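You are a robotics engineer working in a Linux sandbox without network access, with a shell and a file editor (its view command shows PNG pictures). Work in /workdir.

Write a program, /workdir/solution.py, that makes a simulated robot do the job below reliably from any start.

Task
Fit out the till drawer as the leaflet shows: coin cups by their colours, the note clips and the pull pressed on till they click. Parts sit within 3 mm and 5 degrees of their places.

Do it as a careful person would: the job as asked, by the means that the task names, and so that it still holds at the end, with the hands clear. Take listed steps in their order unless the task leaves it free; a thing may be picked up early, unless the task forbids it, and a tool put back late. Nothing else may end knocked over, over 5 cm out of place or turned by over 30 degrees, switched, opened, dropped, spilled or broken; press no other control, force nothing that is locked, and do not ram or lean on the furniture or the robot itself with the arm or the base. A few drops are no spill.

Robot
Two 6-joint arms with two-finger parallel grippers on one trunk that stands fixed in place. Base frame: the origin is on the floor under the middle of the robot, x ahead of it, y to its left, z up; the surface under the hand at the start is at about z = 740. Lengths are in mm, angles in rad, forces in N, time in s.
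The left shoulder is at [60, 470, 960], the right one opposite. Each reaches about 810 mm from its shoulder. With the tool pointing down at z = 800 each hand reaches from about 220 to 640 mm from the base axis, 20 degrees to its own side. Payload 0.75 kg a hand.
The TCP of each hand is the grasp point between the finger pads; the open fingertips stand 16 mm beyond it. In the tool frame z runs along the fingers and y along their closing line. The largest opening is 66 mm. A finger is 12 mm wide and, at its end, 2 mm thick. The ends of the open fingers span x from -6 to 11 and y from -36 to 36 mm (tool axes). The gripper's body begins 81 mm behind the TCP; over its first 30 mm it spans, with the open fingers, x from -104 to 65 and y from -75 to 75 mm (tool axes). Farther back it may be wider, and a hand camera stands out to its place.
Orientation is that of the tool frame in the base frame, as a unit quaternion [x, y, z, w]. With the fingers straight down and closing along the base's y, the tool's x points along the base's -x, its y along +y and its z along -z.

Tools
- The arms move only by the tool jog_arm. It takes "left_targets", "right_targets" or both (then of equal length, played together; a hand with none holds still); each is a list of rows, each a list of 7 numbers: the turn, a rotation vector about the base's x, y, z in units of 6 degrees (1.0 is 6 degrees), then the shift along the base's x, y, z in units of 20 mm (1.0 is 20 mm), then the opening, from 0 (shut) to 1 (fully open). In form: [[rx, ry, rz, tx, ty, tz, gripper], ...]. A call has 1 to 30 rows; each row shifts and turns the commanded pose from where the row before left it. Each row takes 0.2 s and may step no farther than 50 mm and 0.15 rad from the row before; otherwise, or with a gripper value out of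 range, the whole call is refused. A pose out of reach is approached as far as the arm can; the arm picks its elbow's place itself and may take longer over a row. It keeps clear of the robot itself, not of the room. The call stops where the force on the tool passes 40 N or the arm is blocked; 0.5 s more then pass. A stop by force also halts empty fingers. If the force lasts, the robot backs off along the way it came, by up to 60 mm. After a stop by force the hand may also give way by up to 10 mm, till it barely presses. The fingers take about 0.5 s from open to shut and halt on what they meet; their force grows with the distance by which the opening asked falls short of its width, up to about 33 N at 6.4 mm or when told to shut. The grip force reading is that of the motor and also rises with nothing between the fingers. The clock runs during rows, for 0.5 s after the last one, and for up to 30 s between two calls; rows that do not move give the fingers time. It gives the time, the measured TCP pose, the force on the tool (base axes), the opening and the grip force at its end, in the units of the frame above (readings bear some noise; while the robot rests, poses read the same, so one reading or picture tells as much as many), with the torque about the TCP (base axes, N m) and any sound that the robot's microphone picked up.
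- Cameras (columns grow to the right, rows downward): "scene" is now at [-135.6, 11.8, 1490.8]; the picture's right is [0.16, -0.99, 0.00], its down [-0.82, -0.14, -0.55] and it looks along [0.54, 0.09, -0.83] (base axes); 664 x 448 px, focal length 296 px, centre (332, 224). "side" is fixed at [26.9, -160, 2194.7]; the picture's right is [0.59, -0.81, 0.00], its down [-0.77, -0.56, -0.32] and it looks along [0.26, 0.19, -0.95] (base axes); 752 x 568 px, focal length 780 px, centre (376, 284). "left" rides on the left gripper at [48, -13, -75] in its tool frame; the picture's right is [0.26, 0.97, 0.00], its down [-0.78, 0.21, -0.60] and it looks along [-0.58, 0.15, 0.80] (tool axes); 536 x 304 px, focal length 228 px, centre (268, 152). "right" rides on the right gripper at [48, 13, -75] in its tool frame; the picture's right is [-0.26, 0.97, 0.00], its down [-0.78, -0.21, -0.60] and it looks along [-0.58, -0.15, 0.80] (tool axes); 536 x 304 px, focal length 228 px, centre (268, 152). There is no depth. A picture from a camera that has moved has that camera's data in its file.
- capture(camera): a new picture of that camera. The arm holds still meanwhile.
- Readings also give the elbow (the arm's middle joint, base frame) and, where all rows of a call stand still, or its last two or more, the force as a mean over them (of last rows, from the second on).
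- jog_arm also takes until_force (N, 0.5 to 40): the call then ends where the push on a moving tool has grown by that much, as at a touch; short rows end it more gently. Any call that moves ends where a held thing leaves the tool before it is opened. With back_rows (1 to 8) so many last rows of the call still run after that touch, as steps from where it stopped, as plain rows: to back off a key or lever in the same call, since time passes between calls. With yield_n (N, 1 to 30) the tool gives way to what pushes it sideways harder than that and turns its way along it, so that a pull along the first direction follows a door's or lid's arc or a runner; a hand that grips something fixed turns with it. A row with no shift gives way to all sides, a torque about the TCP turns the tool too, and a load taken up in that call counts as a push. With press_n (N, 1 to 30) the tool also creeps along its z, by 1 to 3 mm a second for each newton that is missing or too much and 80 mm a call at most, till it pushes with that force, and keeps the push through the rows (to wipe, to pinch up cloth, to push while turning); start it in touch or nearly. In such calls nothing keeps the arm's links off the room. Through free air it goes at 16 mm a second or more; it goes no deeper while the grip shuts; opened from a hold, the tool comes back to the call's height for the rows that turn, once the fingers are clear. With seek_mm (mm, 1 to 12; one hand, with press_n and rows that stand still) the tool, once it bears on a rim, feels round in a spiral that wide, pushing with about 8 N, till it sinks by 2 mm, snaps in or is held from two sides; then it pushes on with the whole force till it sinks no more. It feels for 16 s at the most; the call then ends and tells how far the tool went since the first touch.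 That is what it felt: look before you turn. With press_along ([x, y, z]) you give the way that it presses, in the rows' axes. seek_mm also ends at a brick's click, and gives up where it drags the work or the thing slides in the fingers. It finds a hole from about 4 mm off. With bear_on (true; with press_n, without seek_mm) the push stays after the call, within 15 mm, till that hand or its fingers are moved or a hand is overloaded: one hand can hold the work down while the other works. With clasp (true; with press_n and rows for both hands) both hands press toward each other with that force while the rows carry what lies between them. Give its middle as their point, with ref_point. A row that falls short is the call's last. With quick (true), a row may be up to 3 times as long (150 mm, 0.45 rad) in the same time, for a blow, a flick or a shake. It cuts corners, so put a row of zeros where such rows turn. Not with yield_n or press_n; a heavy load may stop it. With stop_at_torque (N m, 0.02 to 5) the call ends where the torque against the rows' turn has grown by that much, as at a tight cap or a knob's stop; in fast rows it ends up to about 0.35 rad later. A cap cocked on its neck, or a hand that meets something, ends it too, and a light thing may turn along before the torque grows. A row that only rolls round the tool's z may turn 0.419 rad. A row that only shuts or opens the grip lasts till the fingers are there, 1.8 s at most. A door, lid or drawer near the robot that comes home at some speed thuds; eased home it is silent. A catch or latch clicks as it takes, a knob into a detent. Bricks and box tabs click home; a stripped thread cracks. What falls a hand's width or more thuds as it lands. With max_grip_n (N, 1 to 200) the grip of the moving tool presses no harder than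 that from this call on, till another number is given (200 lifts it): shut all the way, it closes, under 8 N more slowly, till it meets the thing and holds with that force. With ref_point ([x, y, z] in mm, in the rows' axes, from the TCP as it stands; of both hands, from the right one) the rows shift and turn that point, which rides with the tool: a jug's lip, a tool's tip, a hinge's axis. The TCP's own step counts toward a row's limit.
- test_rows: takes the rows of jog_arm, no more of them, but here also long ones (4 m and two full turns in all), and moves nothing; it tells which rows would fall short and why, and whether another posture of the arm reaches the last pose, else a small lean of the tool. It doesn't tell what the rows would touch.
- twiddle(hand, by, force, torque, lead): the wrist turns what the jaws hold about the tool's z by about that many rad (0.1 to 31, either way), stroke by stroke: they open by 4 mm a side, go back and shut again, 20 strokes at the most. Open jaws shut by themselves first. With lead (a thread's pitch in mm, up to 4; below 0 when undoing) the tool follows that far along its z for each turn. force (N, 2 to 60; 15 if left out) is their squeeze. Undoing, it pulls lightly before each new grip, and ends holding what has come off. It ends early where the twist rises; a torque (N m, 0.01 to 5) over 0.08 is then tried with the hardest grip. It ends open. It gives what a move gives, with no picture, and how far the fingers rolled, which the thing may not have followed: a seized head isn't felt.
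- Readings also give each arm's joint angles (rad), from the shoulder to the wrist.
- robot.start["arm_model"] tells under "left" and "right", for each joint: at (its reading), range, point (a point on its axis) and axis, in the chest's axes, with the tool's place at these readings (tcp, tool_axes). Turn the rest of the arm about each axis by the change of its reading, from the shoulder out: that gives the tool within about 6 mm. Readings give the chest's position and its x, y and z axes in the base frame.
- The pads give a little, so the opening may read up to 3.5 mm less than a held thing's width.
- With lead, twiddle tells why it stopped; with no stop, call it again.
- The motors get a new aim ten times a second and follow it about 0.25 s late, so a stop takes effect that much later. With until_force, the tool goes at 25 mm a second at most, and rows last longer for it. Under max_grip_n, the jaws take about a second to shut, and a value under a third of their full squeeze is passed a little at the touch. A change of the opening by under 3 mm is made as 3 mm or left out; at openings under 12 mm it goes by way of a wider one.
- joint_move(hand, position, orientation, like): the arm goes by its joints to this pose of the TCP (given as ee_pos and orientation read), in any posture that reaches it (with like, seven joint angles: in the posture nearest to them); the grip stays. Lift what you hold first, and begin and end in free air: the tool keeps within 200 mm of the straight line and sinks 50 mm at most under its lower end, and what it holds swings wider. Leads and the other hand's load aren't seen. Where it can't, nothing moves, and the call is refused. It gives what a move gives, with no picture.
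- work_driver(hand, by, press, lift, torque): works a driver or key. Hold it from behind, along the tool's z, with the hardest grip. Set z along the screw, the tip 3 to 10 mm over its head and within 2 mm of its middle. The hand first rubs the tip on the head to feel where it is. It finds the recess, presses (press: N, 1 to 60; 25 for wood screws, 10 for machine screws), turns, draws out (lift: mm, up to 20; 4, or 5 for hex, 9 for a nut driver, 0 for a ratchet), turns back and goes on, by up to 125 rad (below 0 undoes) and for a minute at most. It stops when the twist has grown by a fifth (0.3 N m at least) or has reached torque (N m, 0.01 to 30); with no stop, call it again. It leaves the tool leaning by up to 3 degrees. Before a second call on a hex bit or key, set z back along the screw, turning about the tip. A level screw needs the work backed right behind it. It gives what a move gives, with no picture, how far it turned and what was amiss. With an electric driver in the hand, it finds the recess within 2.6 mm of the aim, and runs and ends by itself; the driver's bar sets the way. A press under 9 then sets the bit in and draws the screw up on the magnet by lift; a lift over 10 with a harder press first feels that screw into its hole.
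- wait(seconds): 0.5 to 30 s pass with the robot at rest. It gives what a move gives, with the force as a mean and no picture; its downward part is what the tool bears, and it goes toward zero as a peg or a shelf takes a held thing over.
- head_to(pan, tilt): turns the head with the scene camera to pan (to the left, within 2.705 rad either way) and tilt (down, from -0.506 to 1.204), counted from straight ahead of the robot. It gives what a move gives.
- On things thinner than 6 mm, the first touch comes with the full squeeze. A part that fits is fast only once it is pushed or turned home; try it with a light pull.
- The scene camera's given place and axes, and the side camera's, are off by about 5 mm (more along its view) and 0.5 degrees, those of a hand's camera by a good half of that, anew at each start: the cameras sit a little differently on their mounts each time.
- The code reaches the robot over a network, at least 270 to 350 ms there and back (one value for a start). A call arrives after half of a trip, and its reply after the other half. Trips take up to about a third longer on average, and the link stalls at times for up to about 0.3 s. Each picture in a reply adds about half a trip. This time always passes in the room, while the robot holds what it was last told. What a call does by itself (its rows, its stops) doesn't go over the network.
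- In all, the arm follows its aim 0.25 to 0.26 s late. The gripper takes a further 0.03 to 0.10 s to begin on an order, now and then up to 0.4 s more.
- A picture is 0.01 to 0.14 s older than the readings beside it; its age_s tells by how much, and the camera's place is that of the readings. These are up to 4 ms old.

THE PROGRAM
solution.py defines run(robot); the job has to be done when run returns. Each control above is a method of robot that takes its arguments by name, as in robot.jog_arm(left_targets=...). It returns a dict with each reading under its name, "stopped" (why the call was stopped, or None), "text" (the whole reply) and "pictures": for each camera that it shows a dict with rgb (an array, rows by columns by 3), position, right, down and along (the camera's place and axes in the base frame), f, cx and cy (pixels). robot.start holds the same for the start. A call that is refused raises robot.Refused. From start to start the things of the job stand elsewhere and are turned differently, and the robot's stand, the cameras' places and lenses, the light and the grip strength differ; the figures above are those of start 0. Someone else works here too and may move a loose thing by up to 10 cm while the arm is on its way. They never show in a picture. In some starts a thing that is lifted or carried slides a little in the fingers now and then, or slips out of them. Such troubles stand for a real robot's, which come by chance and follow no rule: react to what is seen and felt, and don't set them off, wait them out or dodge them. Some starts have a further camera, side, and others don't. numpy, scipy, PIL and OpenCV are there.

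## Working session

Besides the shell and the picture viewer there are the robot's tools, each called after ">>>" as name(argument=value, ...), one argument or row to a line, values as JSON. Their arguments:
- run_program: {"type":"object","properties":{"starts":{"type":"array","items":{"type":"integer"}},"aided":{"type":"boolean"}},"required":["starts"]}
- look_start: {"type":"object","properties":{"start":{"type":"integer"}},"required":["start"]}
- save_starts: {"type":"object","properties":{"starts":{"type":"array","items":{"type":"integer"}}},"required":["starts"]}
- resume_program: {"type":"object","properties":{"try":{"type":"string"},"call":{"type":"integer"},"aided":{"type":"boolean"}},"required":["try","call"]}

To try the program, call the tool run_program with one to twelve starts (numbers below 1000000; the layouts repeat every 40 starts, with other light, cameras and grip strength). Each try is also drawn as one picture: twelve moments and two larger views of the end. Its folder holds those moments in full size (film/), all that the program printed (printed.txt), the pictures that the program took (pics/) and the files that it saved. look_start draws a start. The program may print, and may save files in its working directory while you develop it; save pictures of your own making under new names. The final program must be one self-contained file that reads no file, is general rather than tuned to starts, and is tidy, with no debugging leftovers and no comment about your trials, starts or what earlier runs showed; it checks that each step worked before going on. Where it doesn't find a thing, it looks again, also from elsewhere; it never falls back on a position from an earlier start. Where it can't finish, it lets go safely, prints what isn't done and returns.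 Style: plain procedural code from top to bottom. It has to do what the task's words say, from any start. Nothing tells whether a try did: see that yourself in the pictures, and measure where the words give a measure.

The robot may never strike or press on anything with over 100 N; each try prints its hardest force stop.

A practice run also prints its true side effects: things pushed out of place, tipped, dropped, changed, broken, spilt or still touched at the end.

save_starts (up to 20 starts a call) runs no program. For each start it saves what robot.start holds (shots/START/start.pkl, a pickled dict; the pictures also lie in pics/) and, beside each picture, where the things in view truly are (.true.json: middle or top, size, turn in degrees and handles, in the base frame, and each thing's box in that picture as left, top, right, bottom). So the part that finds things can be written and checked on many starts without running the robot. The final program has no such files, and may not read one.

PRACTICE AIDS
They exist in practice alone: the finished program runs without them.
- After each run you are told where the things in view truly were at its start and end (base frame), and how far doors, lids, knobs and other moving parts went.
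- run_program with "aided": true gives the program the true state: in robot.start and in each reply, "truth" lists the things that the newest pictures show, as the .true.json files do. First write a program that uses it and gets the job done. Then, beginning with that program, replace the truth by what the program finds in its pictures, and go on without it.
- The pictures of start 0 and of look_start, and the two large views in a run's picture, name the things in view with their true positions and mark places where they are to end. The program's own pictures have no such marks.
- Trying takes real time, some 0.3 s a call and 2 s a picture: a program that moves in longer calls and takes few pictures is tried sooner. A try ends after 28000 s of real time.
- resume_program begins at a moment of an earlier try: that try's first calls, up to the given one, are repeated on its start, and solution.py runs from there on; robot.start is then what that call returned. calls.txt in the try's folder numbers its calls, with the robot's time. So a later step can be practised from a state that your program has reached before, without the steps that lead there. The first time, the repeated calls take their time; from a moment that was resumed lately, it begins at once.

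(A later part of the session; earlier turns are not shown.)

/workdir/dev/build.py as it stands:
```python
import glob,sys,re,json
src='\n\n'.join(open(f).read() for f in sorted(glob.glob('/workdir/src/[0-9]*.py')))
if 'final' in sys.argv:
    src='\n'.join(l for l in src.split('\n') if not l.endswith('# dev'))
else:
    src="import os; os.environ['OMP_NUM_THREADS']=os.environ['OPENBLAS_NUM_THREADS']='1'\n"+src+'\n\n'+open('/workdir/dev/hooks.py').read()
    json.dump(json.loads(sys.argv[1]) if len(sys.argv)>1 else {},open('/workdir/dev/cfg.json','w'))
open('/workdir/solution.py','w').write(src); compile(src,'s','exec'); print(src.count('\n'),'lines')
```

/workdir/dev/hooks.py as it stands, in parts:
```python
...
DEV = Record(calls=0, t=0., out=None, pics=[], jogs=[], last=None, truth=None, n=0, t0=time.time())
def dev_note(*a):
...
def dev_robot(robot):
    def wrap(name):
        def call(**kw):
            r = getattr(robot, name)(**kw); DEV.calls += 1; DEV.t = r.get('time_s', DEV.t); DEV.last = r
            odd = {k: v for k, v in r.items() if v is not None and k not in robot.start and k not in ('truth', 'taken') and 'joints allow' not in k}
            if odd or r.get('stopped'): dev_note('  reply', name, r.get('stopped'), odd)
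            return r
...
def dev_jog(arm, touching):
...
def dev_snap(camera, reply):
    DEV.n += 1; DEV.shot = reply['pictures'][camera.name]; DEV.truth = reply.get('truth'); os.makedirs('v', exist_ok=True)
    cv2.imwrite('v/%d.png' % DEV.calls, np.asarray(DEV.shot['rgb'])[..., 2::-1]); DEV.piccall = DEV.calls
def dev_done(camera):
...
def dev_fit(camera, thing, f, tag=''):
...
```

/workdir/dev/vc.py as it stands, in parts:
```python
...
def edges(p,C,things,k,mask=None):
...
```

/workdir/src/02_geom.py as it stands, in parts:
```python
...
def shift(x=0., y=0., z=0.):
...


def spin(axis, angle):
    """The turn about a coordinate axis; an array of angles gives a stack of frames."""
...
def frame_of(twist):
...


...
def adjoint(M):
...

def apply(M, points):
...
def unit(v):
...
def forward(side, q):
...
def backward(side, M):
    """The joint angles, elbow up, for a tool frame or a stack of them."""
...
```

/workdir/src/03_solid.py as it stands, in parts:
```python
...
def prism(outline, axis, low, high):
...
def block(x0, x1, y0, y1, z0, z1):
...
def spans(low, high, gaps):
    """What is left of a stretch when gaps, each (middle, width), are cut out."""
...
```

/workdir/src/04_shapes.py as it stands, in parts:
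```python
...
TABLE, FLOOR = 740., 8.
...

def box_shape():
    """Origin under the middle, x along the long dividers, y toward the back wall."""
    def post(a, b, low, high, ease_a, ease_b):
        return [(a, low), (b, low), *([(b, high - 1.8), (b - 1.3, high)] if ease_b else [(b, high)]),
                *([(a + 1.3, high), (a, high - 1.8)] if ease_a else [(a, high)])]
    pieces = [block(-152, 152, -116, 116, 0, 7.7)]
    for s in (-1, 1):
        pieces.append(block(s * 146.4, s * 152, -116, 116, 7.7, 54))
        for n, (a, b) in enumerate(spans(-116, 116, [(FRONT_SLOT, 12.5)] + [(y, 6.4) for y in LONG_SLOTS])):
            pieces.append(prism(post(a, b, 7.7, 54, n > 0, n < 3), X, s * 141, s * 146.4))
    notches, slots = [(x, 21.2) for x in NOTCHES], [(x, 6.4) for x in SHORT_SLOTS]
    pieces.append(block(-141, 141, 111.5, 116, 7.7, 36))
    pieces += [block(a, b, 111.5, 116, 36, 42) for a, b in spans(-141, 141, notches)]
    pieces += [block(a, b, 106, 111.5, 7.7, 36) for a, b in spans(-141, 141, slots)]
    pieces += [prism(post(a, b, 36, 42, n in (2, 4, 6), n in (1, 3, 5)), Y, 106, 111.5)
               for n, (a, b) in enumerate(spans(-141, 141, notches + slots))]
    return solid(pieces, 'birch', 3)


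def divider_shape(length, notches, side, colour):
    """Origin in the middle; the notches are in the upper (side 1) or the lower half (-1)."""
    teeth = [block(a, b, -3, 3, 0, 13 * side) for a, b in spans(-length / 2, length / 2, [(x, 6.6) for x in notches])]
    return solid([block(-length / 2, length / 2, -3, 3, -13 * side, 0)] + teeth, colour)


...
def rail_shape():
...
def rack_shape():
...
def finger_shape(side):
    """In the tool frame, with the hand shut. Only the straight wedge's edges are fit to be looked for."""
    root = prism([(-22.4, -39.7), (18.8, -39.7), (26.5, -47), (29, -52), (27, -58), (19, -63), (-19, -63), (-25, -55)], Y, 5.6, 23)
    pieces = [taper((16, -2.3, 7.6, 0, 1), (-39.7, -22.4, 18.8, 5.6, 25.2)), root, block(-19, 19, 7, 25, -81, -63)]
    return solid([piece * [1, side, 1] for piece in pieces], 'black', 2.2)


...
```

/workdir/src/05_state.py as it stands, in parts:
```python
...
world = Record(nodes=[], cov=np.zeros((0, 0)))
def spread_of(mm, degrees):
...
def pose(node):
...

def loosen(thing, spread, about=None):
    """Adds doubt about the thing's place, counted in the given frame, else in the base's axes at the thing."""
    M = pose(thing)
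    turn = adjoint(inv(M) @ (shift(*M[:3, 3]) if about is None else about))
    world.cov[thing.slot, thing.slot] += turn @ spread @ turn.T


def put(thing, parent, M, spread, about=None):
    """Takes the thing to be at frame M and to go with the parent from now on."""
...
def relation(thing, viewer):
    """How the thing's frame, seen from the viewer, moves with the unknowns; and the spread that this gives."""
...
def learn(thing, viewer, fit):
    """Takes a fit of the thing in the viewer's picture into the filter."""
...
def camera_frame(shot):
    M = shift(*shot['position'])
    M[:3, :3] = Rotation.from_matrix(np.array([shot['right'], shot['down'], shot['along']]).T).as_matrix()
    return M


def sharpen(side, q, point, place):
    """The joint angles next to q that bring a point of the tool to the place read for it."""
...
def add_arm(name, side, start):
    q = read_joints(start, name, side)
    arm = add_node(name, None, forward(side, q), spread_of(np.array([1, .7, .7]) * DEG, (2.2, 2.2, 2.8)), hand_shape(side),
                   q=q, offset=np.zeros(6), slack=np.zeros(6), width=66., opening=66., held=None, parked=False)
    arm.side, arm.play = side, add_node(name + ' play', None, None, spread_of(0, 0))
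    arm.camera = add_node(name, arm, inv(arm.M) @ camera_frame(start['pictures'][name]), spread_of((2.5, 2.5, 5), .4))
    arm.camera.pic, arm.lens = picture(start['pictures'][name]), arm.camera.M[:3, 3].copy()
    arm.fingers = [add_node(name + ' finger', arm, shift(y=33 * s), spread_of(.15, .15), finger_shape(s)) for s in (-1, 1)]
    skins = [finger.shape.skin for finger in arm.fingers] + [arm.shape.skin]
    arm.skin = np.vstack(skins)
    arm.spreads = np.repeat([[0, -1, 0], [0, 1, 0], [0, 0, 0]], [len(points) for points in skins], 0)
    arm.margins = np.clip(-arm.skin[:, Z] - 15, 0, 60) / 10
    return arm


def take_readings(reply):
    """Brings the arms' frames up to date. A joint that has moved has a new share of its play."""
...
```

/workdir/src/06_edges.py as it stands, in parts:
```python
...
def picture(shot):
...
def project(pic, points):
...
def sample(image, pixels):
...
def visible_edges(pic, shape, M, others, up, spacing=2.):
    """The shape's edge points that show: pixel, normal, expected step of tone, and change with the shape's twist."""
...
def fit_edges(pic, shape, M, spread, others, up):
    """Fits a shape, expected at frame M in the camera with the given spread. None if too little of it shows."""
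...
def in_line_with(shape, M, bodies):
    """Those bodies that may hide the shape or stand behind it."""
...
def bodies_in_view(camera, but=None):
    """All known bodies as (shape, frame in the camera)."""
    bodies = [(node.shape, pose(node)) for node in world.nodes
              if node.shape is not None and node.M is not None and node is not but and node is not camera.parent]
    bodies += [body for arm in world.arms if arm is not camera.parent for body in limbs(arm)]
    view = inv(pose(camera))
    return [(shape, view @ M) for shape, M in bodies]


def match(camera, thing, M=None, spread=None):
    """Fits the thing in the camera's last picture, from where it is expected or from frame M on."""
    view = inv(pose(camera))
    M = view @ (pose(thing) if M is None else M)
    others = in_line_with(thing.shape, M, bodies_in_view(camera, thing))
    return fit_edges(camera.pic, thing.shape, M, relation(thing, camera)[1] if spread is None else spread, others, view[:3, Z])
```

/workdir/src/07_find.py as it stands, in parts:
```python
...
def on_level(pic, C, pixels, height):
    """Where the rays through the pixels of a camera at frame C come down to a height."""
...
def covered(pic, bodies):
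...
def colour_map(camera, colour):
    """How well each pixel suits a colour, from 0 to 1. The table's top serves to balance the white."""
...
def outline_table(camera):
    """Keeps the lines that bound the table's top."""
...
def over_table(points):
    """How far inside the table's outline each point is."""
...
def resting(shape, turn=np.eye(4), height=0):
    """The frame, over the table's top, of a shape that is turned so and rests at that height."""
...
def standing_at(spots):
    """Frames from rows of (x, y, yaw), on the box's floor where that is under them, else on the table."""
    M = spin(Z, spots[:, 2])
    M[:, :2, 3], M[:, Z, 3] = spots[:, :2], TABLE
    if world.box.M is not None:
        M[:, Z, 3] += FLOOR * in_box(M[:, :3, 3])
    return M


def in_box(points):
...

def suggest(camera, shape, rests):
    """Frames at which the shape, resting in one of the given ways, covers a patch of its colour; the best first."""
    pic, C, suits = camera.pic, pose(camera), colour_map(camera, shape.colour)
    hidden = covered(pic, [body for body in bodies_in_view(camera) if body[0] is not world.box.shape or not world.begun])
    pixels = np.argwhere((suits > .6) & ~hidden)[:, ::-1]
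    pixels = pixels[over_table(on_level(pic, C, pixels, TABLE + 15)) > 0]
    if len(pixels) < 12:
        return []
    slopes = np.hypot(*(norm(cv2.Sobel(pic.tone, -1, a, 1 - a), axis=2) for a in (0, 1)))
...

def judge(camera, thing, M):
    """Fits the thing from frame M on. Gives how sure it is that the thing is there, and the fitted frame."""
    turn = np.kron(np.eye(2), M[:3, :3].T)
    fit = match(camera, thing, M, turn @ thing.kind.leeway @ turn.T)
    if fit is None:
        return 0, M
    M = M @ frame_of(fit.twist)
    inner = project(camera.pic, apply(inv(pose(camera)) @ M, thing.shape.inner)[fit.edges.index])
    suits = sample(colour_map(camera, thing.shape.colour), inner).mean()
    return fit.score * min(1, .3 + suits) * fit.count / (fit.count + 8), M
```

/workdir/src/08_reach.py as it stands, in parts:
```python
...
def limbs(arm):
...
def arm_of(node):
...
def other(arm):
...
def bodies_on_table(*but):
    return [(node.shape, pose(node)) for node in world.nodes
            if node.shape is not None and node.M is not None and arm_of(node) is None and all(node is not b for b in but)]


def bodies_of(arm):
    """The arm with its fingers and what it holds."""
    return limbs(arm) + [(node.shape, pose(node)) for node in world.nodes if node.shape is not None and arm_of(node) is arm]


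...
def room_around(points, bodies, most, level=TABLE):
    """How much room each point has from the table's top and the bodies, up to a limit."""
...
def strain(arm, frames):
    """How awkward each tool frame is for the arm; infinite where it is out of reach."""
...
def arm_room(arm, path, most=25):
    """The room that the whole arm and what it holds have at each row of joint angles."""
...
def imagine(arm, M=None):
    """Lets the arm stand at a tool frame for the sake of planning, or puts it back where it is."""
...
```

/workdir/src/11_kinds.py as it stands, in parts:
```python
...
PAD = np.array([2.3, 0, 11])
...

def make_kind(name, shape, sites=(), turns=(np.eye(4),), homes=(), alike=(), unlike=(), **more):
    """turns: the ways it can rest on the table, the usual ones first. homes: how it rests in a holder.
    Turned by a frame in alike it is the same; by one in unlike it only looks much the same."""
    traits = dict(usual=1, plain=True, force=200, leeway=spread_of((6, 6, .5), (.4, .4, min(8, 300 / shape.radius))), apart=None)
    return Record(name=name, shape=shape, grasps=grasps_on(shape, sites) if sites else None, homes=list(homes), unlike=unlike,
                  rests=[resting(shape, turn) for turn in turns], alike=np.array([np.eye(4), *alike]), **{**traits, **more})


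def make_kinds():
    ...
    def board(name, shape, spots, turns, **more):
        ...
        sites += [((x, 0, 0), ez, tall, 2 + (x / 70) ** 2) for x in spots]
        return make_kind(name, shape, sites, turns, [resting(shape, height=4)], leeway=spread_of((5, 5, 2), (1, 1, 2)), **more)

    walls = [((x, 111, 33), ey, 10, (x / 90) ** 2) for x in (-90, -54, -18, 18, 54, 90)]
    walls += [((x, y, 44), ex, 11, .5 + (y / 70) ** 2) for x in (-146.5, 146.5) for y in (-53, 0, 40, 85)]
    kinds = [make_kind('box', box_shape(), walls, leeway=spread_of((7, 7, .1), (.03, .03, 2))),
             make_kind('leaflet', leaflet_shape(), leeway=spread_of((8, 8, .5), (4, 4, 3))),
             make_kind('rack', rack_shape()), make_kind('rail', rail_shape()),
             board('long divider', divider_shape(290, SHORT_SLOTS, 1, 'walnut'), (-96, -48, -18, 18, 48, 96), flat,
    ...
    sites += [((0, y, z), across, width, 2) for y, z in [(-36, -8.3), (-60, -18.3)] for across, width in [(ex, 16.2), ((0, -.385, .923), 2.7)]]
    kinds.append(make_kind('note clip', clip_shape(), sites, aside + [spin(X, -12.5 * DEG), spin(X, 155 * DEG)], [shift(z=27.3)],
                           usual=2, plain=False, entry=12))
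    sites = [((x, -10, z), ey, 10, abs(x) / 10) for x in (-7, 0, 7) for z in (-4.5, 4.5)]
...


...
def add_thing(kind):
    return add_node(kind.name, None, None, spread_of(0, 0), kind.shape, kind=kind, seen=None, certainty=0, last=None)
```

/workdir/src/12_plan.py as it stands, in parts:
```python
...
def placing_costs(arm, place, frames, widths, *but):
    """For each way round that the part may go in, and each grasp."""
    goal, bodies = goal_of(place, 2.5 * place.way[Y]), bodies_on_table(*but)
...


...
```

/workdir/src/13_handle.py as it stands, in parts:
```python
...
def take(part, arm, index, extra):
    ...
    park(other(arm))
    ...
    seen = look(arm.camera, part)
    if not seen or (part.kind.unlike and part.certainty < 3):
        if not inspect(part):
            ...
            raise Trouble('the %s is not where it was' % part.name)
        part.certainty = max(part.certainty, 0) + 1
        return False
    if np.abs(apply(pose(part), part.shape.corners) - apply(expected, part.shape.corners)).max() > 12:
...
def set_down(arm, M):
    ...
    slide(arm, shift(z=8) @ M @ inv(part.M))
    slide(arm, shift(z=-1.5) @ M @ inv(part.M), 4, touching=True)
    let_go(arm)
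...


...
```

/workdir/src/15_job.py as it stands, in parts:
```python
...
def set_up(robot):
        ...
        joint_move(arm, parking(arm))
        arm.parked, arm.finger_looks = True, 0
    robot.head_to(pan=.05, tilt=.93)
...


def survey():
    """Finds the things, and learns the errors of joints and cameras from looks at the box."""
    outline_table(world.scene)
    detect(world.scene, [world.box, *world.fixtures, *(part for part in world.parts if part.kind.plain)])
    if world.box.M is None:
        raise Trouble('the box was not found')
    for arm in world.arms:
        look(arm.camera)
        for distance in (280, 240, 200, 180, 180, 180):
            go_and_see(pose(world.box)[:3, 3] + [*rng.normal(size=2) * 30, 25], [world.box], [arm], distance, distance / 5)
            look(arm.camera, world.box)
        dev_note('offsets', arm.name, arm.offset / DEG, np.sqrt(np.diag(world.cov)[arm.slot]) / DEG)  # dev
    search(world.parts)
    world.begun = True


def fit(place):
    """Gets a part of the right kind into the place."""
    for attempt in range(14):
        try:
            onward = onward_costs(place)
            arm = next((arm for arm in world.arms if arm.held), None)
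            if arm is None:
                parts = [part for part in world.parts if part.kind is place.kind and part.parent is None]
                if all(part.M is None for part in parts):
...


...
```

View /workdir/v/m.png

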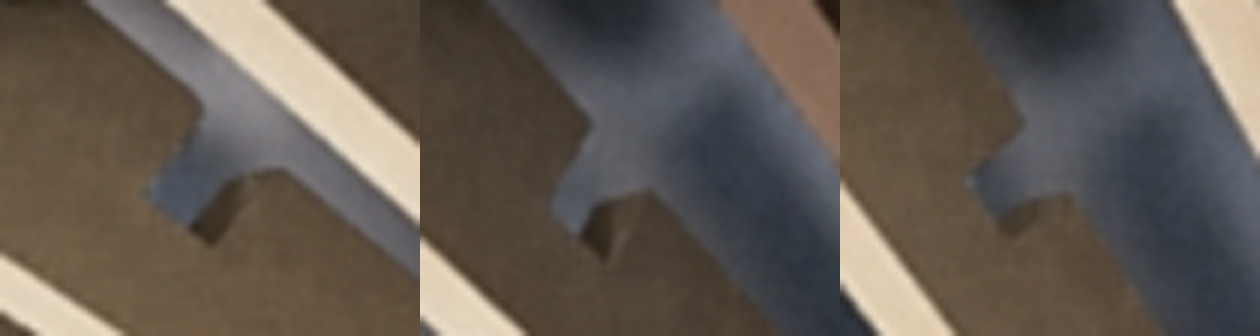

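```bash
cd /workdir; python3 - <<'EOF'
import re
def sub(f,a,b,n=1):
    s=open(f).read(); assert a in s,(f,a); open(f,'w').write(s.replace(a,b,n))
# shapes
f='src/04_shapes.py'
sub(f,'''def box_shape():
    """Origin under the middle, x along the long dividers, y toward the back wall."""
    def post(a, b, low, high, ease_a, ease_b):
        return [(a, low), (b, low), *([(b, high - 1.8), (b - 1.3, high)] if ease_b else [(b, high)]),
                *([(a + 1.3, high), (a, high - 1.8)] if ease_a else [(a, high)])]
''','''def post(a, b, low, high, ease_a, ease_b):
    """The outline of what stands between two slots, with a bevel on each side that is eased."""
    return [(a, low), (b, low), *([(b, high - 1.8), (b - 1.3, high)] if ease_b else [(b, high)]),
            *([(a + 1.3, high), (a, high - 1.8)] if ease_a else [(a, high)])]


def box_shape():
    """Origin under the middle, x along the long dividers, y toward the back wall."""
''')
sub(f,'''    teeth = [block(a, b, -3, 3, 0, 13 * side) for a, b in spans(-length / 2, length / 2, [(x, 6.6) for x in notches])]
''','''    teeth = [prism(post(a, b, 0, 13, n > 0, n < len(notches)), Y, -3, 3) * [1, 1, side]
             for n, (a, b) in enumerate(spans(-length / 2, length / 2, [(x, 6.6) for x in notches]))]
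''')
sub(f,'''"""In the tool frame, with the hand shut. Only the straight wedge's edges are fit to be looked for."""''','''"""In the tool frame, with the hand shut."""''')
# state
f='src/05_state.py'
sub(f,'''def loosen(thing''','''def known(node):
    return node is None or node.M is not None and known(node.parent)


def loosen(thing''')
sub(f,'''opening=66., held=None, parked=False)''','''opening=66., held=None, parked=False, sweep=())''')
# edges
f='src/06_edges.py'
sub(f,'''    """All known bodies as (shape, frame in the camera)."""
    bodies = [(node.shape, pose(node)) for node in world.nodes
              if node.shape is not None and node.M is not None and node is not but and node is not camera.parent]
''','''    """All known bodies as (shape, frame in the camera), but for one thing and what is in it."""
    bodies = [(node.shape, pose(node)) for node in world.nodes if node.shape is not None and known(node)
              and node is not camera.parent and (but is None or node is not but and node.parent is not but)]
''')
sub(f,'''    others = in_line_with(thing.shape, M, bodies_in_view(camera, thing))
    return fit_edges(camera.pic, thing.shape, M, relation(thing, camera)[1] if spread is None else spread, others, view[:3, Z])''',
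'''    spread = relation(thing, camera)[1] if spread is None else spread
    return fit_edges(camera.pic, thing.shape, M, spread, neighbours(camera, thing, M), view[:3, Z])''')
sub(f,'''def match(camera''','''def neighbours(camera, thing, M):
    """The bodies that matter to the look of a thing at frame M in the camera."""
    contents = [(node.shape, M @ node.M) for node in world.nodes if node.parent is thing]
    return in_line_with(thing.shape, M, bodies_in_view(camera, thing)) + contents


def match(camera''')
# find
f='src/07_find.py'
s=open(f).read()
a=s.index('def suggest'); b=s.index('def judge')
s=s[:a]+'''def scatter(camera, shape, rests, pixels, rate):
    """Frames at which the shape rests in one of the given ways, drawn over the pixels and bred for a good rating."""
    count = 3000
    ways, yaws = rng.integers(len(rests), size=count), rng.uniform(-np.pi, np.pi, count)
    anchors = apply(spin(Z, yaws) @ rests[ways], rng.choice(shape.points, (count, 1)))[:, 0]
    spots = np.c_[(on_level(camera.pic, pose(camera), rng.choice(pixels, count), TABLE + anchors[:, Z]) - anchors)[:, :2], yaws]
    scores = rate(standing_at(spots) @ rests[ways])
    for keep, size in [(100, .25), (70, .15), (50, .08), (40, .04), (40, .02)]:
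        best = np.argsort(-scores)[:keep]
        tries = spots[best, None] + rng.normal(size=(keep, 16, 3)) * size * np.array([shape.radius, shape.radius, 1.3])
        tries[:, 0], ways = spots[best], ways[best]
        rated = rate(standing_at(tries.reshape(-1, 3)) @ rests[np.repeat(ways, 16)]).reshape(keep, 16)
        spots, scores = tries[np.arange(keep), rated.argmax(1)], rated.max(1)
    return standing_at(spots) @ rests[ways]


def suggest(camera, kind):
    """Frames at which a thing of this kind, resting or in its holder, covers a patch of its colour; the best first."""
    pic, C, shape, suits = camera.pic, pose(camera), kind.shape, colour_map(camera, kind.shape.colour)
    open_to_view = [thing.shape for thing in world.fixtures + [world.box] * (world.begun and shape.colour != 'birch')]
    hidden = covered(pic, [body for body in bodies_in_view(camera) if all(body[0] is not shown for shown in open_to_view)])
    pixels = np.argwhere((suits > .6) & ~hidden)[:, ::-1]
    pixels = pixels[over_table(on_level(pic, C, pixels, TABLE + 15)) > 0]
    if len(pixels) < 12:
        return []
    slopes = np.hypot(*(norm(cv2.Sobel(pic.tone, -1, a, 1 - a), axis=2) for a in (0, 1)))
    layers = np.dstack([np.where(hidden, .3, suits), np.where(hidden, .2, np.minimum(slopes / 1.2, 1))]).astype('f4')
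    layers[[0, -1]] = layers[:, [0, -1]] = .2
    pick = rng.permutation(len(shape.points))[:70]
    points = shape.points[pick]
    probes = np.vstack([shape.inner[pick], points + (2 + 2.5 * (C[Z, 3] - TABLE) / pic.f) * shape.outward[pick], points])

    def rate(frames):
        inner, outer, edge = np.split(sample(layers, project(pic, apply(inv(C) @ frames, probes))), 3, 1)
        return inner[..., 0].mean(1) - .7 * outer[..., 0].mean(1) + .6 * edge[..., 1].mean(1)

    def distinct(frames):
        found = []
        for M in frames[np.argsort(-rate(frames))]:
            if all(norm(apply(M, points) - apply(better, points), axis=1).mean() > .2 * shape.radius for better in found):
                found.append(M)
        return [M for M in found if over_table(apply(M, shape.middle)) > 10][:10]

    rests = np.array(kind.rests[:None if world.begun else kind.usual])
    found = distinct(scatter(camera, shape, rests, pixels, rate)) if len(rests) else []
    for holder in world.fixtures:
        if holder.name == kind.holder and known(holder):
            found = distinct(pose(holder) @ kind.homes) + found
    return found


'''+s[b:]
open(f,'w').write(s)
sub(f,"    if world.box.M is not None:\n        M[:, Z, 3]","    if known(world.box):\n        M[:, Z, 3]")
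# reach
f='src/08_reach.py'
sub(f,"if node.shape is not None and node.M is not None and arm_of","if node.shape is not None and known(node) and arm_of")
sub(f,'''    """The arm with its fingers and what it holds."""
    return limbs(arm) + [(node.shape, pose(node)) for node in world.nodes if node.shape is not None and arm_of(node) is arm]
''','''    """The arm with its fingers and what it holds; also shifted to where it is about to go."""
    bodies = limbs(arm) + [(node.shape, pose(node)) for node in world.nodes if node.shape is not None and arm_of(node) is arm]
    return bodies + [(shape, shift(*step) @ M) for step in arm.sweep for shape, M in bodies]
''')
# kinds
f='src/11_kinds.py'
sub(f,'''turns=(np.eye(4),), homes=(), alike=(), unlike=(), **more):
    """turns: the ways it can rest on the table, the usual ones first. homes: how it rests in a holder.''','''turns=(np.eye(4),), alike=(), unlike=(), **more):
    """turns: the ways it can rest on the table, the usual ones first. homes: the frames it can have in its holder.''')
sub(f,'''traits = dict(usual=1, plain=True, force=200, leeway=spread_of((6, 6, .5), (.4, .4, min(8, 300 / shape.radius))), apart=None)''',
'''traits = dict(usual=1, plain=True, force=200, holder=None, apart=None, least=16, sure=.42,
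                  leeway=spread_of((6, 6, .5), (.4, .4, min(8, 300 / shape.radius))))''')
sub(f,"if sites else None, homes=list(homes), unlike","if sites else None, unlike")
sub(f,'''        return make_kind(name, shape, sites, turns, [resting(shape, height=4)], leeway=spread_of((5, 5, 2), (1, 1, 2)), **more)
''','''        homes = np.array([shift(0, y, 4 + tall / 2) @ turn for y in np.arange(-112, 113, 2) for turn in upright + half[2:]])
        return make_kind(name, shape, sites, turns, holder='rack', homes=homes, leeway=spread_of((5, 5, 2), (1, 1, 2)), **more)
''')
sub(f,"walls, leeway=spread_of((7, 7, .1), (.03, .03, 2))),","walls, least=60, leeway=spread_of((7, 7, .1), (.03, .03, 2))),")
sub(f,"make_kind('rack', rack_shape()), make_kind('rail', rail_shape()),","make_kind('rack', rack_shape(), sure=.32), make_kind('rail', rail_shape(), sure=.35),")
sub(f,'''spin(X, 155 * DEG)], [shift(z=27.3)],
                           usual=2, plain=False, entry=12))''','''spin(X, 155 * DEG)], holder='rail',
                           homes=np.array([shift(x, 0, 27.3) @ turn for x in np.arange(-100, 101, 2) for turn in upright + half[2:]]),
                           usual=2, plain=False, entry=12))''')
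EOF
cat > src/09_move.py <<'EOF'
# ---------------------------------------------------------------- moving the arms

FRICTION = np.array([5, 10.5, 6, 2.5, 2.5, 3.5]) / 1000


class Trouble(Exception):
    """Something did not go as it should."""


def lose(thing):
    """Forgets where a thing is."""
    thing.last, arm = pose(thing), arm_of(thing)
    thing.parent, thing.M = None, None
    if arm:
        arm.held = None


def send(*moves, **options):
    """Plays rows; each move is (arm, rows)."""
    try:
        reply = world.robot.jog_arm(**{arm.name + '_targets': rows for arm, rows in moves}, **options)
    except world.robot.Refused as refusal:
        reply = dict(stopped=str(refusal))
    else:
        take_readings(reply)
        world.clicks += 'click' in reply['text']
    for arm, _ in moves:
        if reply['stopped'] or 'press_n' in options:
            arm.want, arm.aim, arm.synced = arm.q, arm.q + arm.sag + FRICTION * arm.way, False
    for arm in world.arms:
        if arm.held and arm.width < arm.held.width - 1.5:
            lose(arm.held)
            raise Trouble('a part slipped out of the fingers')
    if reply['stopped'] and 'press_n' not in options:
        raise Trouble(reply['stopped'])


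def rows_along(arm, path):
    """The rows that lead the joints through a path. Their aims run ahead by what friction and weight take from them."""
    aims, rows = [arm.aim], []
    for q in path - arm.offset - arm.slack:
        arm.way, arm.want = np.clip(arm.way + (q - arm.want) / .0005, -1, 1), q
        aims.append(q + arm.sag + FRICTION * arm.way)
    frames = forward(arm.side, np.transpose(aims))
    for twist in map(gap, frames, frames[1:]):
        count = int(max(norm(twist[:3]) / 49, norm(twist[3:]) / .148)) + 1
        rows += count * [[*twist[3:] / count / (6 * DEG), *twist[:3] / count / 20, arm.opening / 66]]
    arm.aim, arm.parked = aims[-1], False
    return rows


def jog(arm, path, learning=1., **options):
    """Goes through a path of the joints, and takes that share of the miss at its end for sag."""
    rows = rows_along(arm, path)
    for k in range(0, len(rows), 30):
        send((arm, rows[k:k + 30]), **options)
    dev_jog(arm, not learning)  # dev
    missed = learning * (arm.want - arm.q)
    arm.want, arm.sag = arm.want - missed, arm.sag + missed


def standing(arm, count=1):
    return arm, count * [[0] * 6 + [arm.opening / 66]]


def set_fingers(arm, opening, **options):
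    arm.opening = min(opening, 66.)
    send(standing(arm), **options)


def press(arm, way, force, reach, **options):
    """Goes on along a direction, by that many mm or so, till the tool pushes with the force."""
    send(standing(arm, min(30, 8 + int(reach / 3))), press_n=force, press_along=list(way), **options)


def paced(side, path, pace):
    """Cuts a path into rows of about that many mm, with a gentle start and end."""
    frames = forward(side, path.T)
    done = np.cumsum([0] + [max(norm(twist[:3]), 300 * norm(twist[3:]), 1e-6) for twist in map(gap, frames, frames[1:])])
    steps = np.r_[.5, np.ones(int(done[-1] / pace)), .5]
    return np.transpose([np.interp(np.cumsum(steps) / steps.sum() * done[-1], done, q) for q in path.T])


def between(start, goal, count=12):
    twist, shares = gap(start, goal), np.linspace(0, 1, count)[:, None]
    frames = np.tile(start, (count, 1, 1))
    frames[:, :3, :3] = Rotation.from_rotvec(shares * twist[3:]).as_matrix() @ start[:3, :3]
    frames[:, :3, 3] += shares * twist[:3]
    return frames


def wanted(arm):
    """The tool frame that was last asked for; in free air, the one that was reached."""
    return forward(arm.side, arm.want + arm.offset + arm.slack)


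def slide(arm, M, pace=12, **options):
    """Leads the tool straight to a frame."""
    path = backward(arm.side, between(wanted(arm), M))
    if np.abs(np.diff(path, axis=0)).max() > .4:
        raise Trouble('the wrist would have to turn over')
    jog(arm, paced(arm.side, np.clip(path, JOINT_LOW - .1, JOINT_HIGH + .1), pace), **options)


def settle(arm, M, way, learning):
    """Draws back and comes to a tool frame along a direction, so that each joint has taken up its friction."""
    q = backward(arm.side, M)
    back = backward(arm.side, shift(*-14 * way) @ M) - q
    back = np.copysign(np.maximum(np.abs(back), [.012, .022, .018, .016, .016, .02]), back)
    jog(arm, q + np.outer([.6, 1, 1, .7, .4, .15, 0], back), learning)


def lift(arm, height=HOVER, **options):
    slide(arm, shift(z=height) @ arm.M, 15, **options)


def route(arm, goal):
    """A path of the joints that keeps clear of everything."""
    start = backward(arm.side, arm.M)
    ends = arm_room(arm, np.array([start, goal]))
    for attempt in range(60):
        stops = [start, goal]
        if attempt:
            rise = shift(*rng.normal(size=2) * 2 * attempt, rng.uniform(15, 40 + 12 * min(attempt, 16)))
            first, last = (backward(arm.side, rise @ forward(arm.side, q)) for q in stops)
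            middle = (first + last) / 2 + rng.normal(size=6) * min(.015 * attempt, .5)
            stops[1:1] = np.clip([first, middle, last], np.maximum(JOINT_LOW, [-9, -9, .65, -9, -9, -9]), JOINT_HIGH)
        path = np.vstack([np.linspace(a, b, 10) for a, b in zip(stops, stops[1:])])
        probes = paced(arm.side, path, 25)
        ahead = 25 * np.arange(len(probes))
        needed = np.minimum(20, np.minimum(ends[0] + .1 * ahead, ends[1] + .1 * ahead[::-1]) - 2)
        if (arm_room(arm, probes) > needed).all():
            return path
    raise Trouble('no clear way for the %s arm' % arm.name)


def joint_move(arm, M):
    """After this, the aim that the motors follow is known."""
    aim, before = backward(arm.side, M), arm.q
    try:
        take_readings(world.robot.joint_move(hand=arm.name, position=M[:3, 3].tolist(), like=np.insert(aim, 2, 0).tolist(),
                                             orientation=Rotation.from_matrix(M[:3, :3]).as_quat().tolist()))
    except world.robot.Refused:
        return
    arm.aim, arm.want, arm.way, arm.synced = aim, arm.q, np.clip((arm.q - before) / .005, -1, 1), True
    arm.sag = arm.aim - arm.q - FRICTION * arm.way


def travel(arm, M):
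    if not arm.synced:
        joint_move(arm, shift(z=8) @ forward(arm.side, arm.q))
    jog(arm, paced(arm.side, route(arm, backward(arm.side, M)), 32 if arm.held else 42))


def parking(arm):
    return shift(330, 560 * arm.side, 1000) @ spin(Z, 30 * DEG * arm.side) @ spin(Y, np.pi)


def park(arm):
    if not arm.parked:
        travel(arm, parking(arm))
        arm.parked = True
EOF
cat > src/10_look.py <<'EOF'
# ---------------------------------------------------------------- looking for things and at things

def snap(camera):
    reply = world.robot.capture(camera=camera.name)
    shot, arm = reply['pictures'][camera.name], camera.parent
    camera.pic = picture(shot)
    dev_snap(camera, reply)  # dev
    if arm:
        arm.q = sharpen(arm.side, arm.q, arm.lens, shot['position'])
        imagine(arm)
    return shot


def good(fit):
    return fit is not None and fit.score > .42 and fit.weakest > .3 and fit.surprise < 40 and fit.count > 16


def leeway(thing):
    """How a thing may have shifted unseen: a spread, and the frame that it is counted in."""
    arm = arm_of(thing)
    if arm:
        return spread_of((7, .2, 7), (.3, 8, .3)), arm.M @ shift(*PAD)
    if thing is not world.box and known(world.box) and in_box(pose(thing)[:3, 3]):
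        return spread_of(5, 5), None
    return thing.kind.leeway, None


def best_fit(camera, thing):
    """Fits the thing where it is expected; where that goes badly, it tries whether it has shifted."""
    fit = match(camera, thing)
    if fit is None or fit.count <= thing.kind.least:
        return None
    dev_fit(camera, thing, fit)  # dev
    if not good(fit) or fit.weakest < .5 or fit.surprise > 20:
        kept = world.cov.copy()
        loosen(thing, *leeway(thing))
        wider = max((match(camera, thing) for _ in range(2)), key=lambda found: good(found) and found.weakest)
        dev_fit(camera, thing, wider, 'wider')  # dev
        if good(wider) and wider.count > .6 * fit.count and (not good(fit) or wider.weakest > fit.weakest + .08):
            return wider
        world.cov = kept
    return fit


def turn_round(camera, thing, M):
    """Weighs frame M against those that look much the same, by the edges in which they differ. True if one of them wins."""
    exact, leads = spread_of(.05, .02), []
    for turn in thing.kind.unlike:
        fits = [match(camera, thing, M @ T, exact) for T in (np.eye(4), turn)]
        if None in fits:
            return False
        apart = cdist(fits[0].edges.pixels, fits[1].edges.pixels) > 2.5
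        leads.append((fits[0].trust - .35)[apart.all(1)].sum() - (fits[1].trust - .35)[apart.all(0)].sum())
    thing.leads = thing.leads + np.array(leads)
    dev_note('  way round', thing.name, np.round(leads, 1), np.round(thing.leads, 1))  # dev
    if thing.leads.min() > -2:
        return False
    turn = thing.kind.unlike[thing.leads.argmin()]
    change = np.eye(len(world.cov))
    change[thing.slot, thing.slot] = adjoint(inv(turn))
    thing.M, thing.leads, world.cov = thing.M @ turn, 0 * thing.leads, change @ world.cov @ change.T
    return True


def certainty(thing):
    """By how much the thing's way round leads over the others."""
    return thing.leads.min(initial=np.inf)


def follow(camera, thing):
    """Learns the thing's place from the last picture. True if it is seen, False if it is gone, None if that can't be told."""
    fit = best_fit(camera, thing)
    for _ in range(2):
        if fit and fit.score > .35 and camera.parent and certainty(thing) < 8 and turn_round(camera, thing, pose(thing) @ frame_of(fit.twist)):
            fit = best_fit(camera, thing)
        else:
            break
    if good(fit):
        learn(thing, camera, fit)
        return True
    return False if fit and fit.count > 2 * thing.kind.least else None


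def look(camera, *things):
    """Takes a picture and follows the box and the things in it. Tells whether the last of them is seen."""
    snap(camera)
    seen = None
    for thing in [world.box] * (known(world.box) and all(thing is not world.box for thing in things)) + list(things):
        seen = thing.seen = follow(camera, thing)
    dev_done(camera)  # dev
    return seen


def detect(camera, things):
    """Looks in the last picture for those of the things whose place isn't known. The surest finds are taken first."""
    missing = {thing.name: thing for thing in things if thing.M is None}
    finds = [(*judge(camera, thing, M), thing.kind) for thing in missing.values() for M in suggest(camera, thing.kind)]
    dev_note('  finds', camera.name, {n: sorted([round(float(f[0]), 2) for f in finds if f[2].name == n])[:-5:-1] for n in missing})  # dev
    for score, M, kind in sorted(finds, key=lambda find: -find[0]):
        thing = next((thing for thing in things if thing.kind is kind and thing.M is None), None)
        if thing is None or score < kind.sure - .06 * (camera.parent is None):
            continue
        taken = [(part.shape, pose(part)) for part in world.parts if known(part)]
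        if np.mean(room_around(apply(M, kind.shape.inner), taken, 5, -np.inf) < 4) > .2:
            continue
        put(thing, None, M, kind.leeway + spread_of((6, 6, 0), (0, 0, 1)))
        thing.leads, thing.doubts = np.zeros(len(kind.unlike)), 0
        thing.seen = follow(camera, thing)
        dev_note('  detect', thing.name, round(score, 2), M[:3, 3].round(), thing.seen)  # dev
        if not thing.seen and kind.grasps:
            lose(thing)
    dev_done(camera)  # dev


def view_gain(camera, things):
    """How much a picture would tell about the things."""
    view, gain = inv(pose(camera)), 0
    for thing in things:
        M = view @ pose(thing)
        slope = visible_edges(camera.pic, thing.shape, M, neighbours(camera, thing, M), view[:3, Z]).slope
        info = slope.T @ slope / (4 + len(slope) / 30) * (len(slope) > 1.5 * thing.kind.least)
        gain += np.linalg.slogdet(np.eye(6) + info @ (relation(thing, camera)[1] + spread_of(.3, .2)))[1]
    return gain


def views_of(arm, target, distance):
    """Tool frames from which the hand's camera looks down at a point, and their costs; the cheapest first."""
    count = 2500
    turns = rng.uniform(-np.pi, np.pi, (2, count))
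    frames = spin(Z, turns[0]) @ spin(Y, np.pi - rng.uniform(0, 1.1, count)) @ spin(Z, turns[1])
    spots = apply(arm.camera.M, rng.uniform([-.4, -.3, 1], [.4, .15, 1], (count, 3)) * rng.uniform(.8, 1.3, (count, 1)) * distance)
    rays = unit(apply(frames, (spots - arm.camera.M[:3, 3])[:, None])[:, 0])
    frames[:, :3, 3] = target - apply(frames, spots[:, None])[:, 0]
    away = np.abs(backward(arm.side, frames) - arm.q).max(1)
    costs = np.where(rays[:, Z] < -.45, .4 * strain(arm, frames) + .7 * away + 2 * rays[:, Z], np.inf)
    best = np.argsort(costs)[:min(120, (costs < np.inf).sum())]
    best = best[rng.random(len(best)) < 25 / (25 + np.arange(len(best)))]
    return frames[best], costs[best]


def go_and_see(target, things=(), arms=None, distance=170, margin=22):
    """Brings the camera of a free hand to where it sees the most of the things. Gives that camera."""
    choices = []
    for arm in arms or [arm for arm in world.arms if not arm.held]:
        frames, costs = views_of(arm, target, distance)
        if len(frames) == 0:
            continue
        arm.opening, was = 66., arm.opening
        clear = arm_room(arm, backward(arm.side, frames), margin + 1) > margin
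        arm.opening = was
        for M, cost in list(zip(frames[clear], costs[clear]))[:14]:
            imagine(arm, M)
            choices.append((cost + arm.parked - view_gain(arm.camera, things), arm, M))
        imagine(arm)
    if not choices:
        if distance > 330:
            raise Trouble('no place to look from')
        return go_and_see(target, things, arms, 1.3 * distance, margin)
    _, arm, M = min(choices, key=lambda choice: choice[0])
    if not other(arm).held:
        park(other(arm))
    arm.opening = 66.
    travel(arm, M)
    return arm.camera


def inspect(thing, *also):
    """Looks at a thing from a good place."""
    camera = go_and_see(apply(pose(thing), thing.shape.middle), [thing], distance=130 + .4 * thing.shape.radius)
    return look(camera, *also, thing)


def loose_parts():
    return [part for part in world.parts if part.M is not None and part.parent is None]


def review(camera):
    """Takes a picture and checks all the loose things that it shows. What is missed more often than seen is gone."""
    things = [thing for thing in world.fixtures[1:] if known(thing)] + loose_parts()
    look(camera, *things)
    for thing in things:
        thing.doubts = max(thing.doubts + {True: -1, False: 1, None: 0}[thing.seen], -1)
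        if thing.doubts > 0:
            dev_note('  gone', thing.name)  # dev
            lose(thing)


def search(things):
    """Finds the things whose place isn't known: with the head's camera, then with the hands' all over the table."""
    for arm in world.arms:
        park(arm)
    look(world.scene)
    detect(world.scene, [thing for thing in things if thing.kind.plain])
    missing = {thing.name: thing.kind for thing in things if thing.M is None}
    hints = [suggest(world.scene, kind) for kind in missing.values()]
    spots = [thing.last[:3, 3] * [1, 1, 0] + [0, 0, TABLE] for thing in things if thing.M is None and thing.last is not None]
    spots += [frames[k][:3, 3] for k in range(6) for frames in hints if k < len(frames)]
    spots += [np.array([x, y, TABLE]) for y in range(540, -541, -180) for x in (280, 460, 640)]
    visited = []
    for spot in spots:
        if all(thing.M is not None for thing in things):
            return
        if over_table(spot) > 0 and all(norm(spot - seen) > 70 for seen in visited):
            visited.append(spot)
            try:
                camera = go_and_see(spot, distance=230, margin=55)
            except Trouble:
                continue
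            review(camera)
            detect(camera, world.fixtures)
            detect(camera, things + world.parts)
EOF
python3 - <<'EOF'
def sub(f,a,b,n=1):
    s=open(f).read(); assert a in s,(f,a); open(f,'w').write(s.replace(a,b,n))
f='/workdir/src/11_kinds.py'
sub(f,"seen=None, certainty=0, last=None)","seen=None, last=None)")
f='/workdir/src/13_handle.py'
sub(f,"if not seen or (part.kind.unlike and part.certainty < 3):","if not seen or certainty(part) < 3:")
sub(f,"        part.certainty = max(part.certainty, 0) + 1\n","        part.leads = part.leads + 1\n")
sub(f,"4, touching=True)","4, learning=0)")
f='/workdir/src/15_job.py'
s=open(f).read(); a=s.index('def survey'); b=s.index('def fit(place)')
s=s[:a]+'''def survey():
    """Finds the things, and learns the errors of joints and cameras from looks at the box."""
    outline_table(world.scene)
    detect(world.scene, [world.box, *world.fixtures])
    detect(world.scene, [part for part in world.parts if part.kind.plain])
    if world.box.M is None:
        raise Trouble('the box was not found')
    for arm in world.arms:
        look(arm.camera)
        for distance in (280, 240, 200, 180, 180, 180):
            go_and_see(pose(world.box)[:3, 3] + [*rng.normal(size=2) * 30, 25], [world.box], [arm], distance, distance / 5)
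            look(arm.camera, world.box)
        dev_note('offsets', arm.name, arm.offset / DEG, np.sqrt(np.diag(world.cov)[arm.slot]) / DEG)  # dev
    for fixture in world.fixtures[1:]:
        if known(fixture):
            camera = go_and_see(pose(fixture)[:3, 3], distance=240, margin=55)
            review(camera)
            detect(camera, world.parts)
    search(world.fixtures + world.parts)
    world.begun = True
    dev_survey()  # dev


'''+s[b:]
s=s.replace("arm.parked, arm.finger_looks = True, 0","arm.parked = True")
open(f,'w').write(s)
EOF
cat >> dev/hooks.py <<'EOF'
def dev_survey():
    for arm in world.arms: park(arm)
    snap(world.scene); dev_done(world.scene); out = []
    for t in DEV.truth or []:
        c = [n for n in [world.box] + world.parts if known(n) and n.name.split()[-1] == t['name'].split()[-1] and ('divider' not in n.name or n.name == t['name'])]
        if not c: out.append(t['name'] + ' MISSING'); continue
        d = [apply(pose(n), n.shape.middle) - t['centre'] for n in c]; k = np.argmin(norm(d, axis=1))
        out.append('%s%s %.0f' % (t['name'].split()[-1][0], '' if certainty(c[k]) > 3 else '?', norm(d[k])))
    print('SURVEY t=%.0f' % DEV.t, ' '.join(out), 'unknown:', [n.name for n in world.fixtures + world.parts if not known(n)])
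EOF
sed -i 's/if odd or r.get/if odd or r.get/; s/k not in (.truth., .taken.) and/k not in ("truth", "taken", "pictures") and v != "" and/' dev/hooks.py; grep -n "odd =" dev/hooks.py; python3 dev/build.py '{"steps":[]}'
```

```text
12:            odd = {k: v for k, v in r.items() if v is not None and k not in robot.start and k not in ("truth", "taken", "pictures") and v != "" and 'joints allow' not in k}
1743 lines
```

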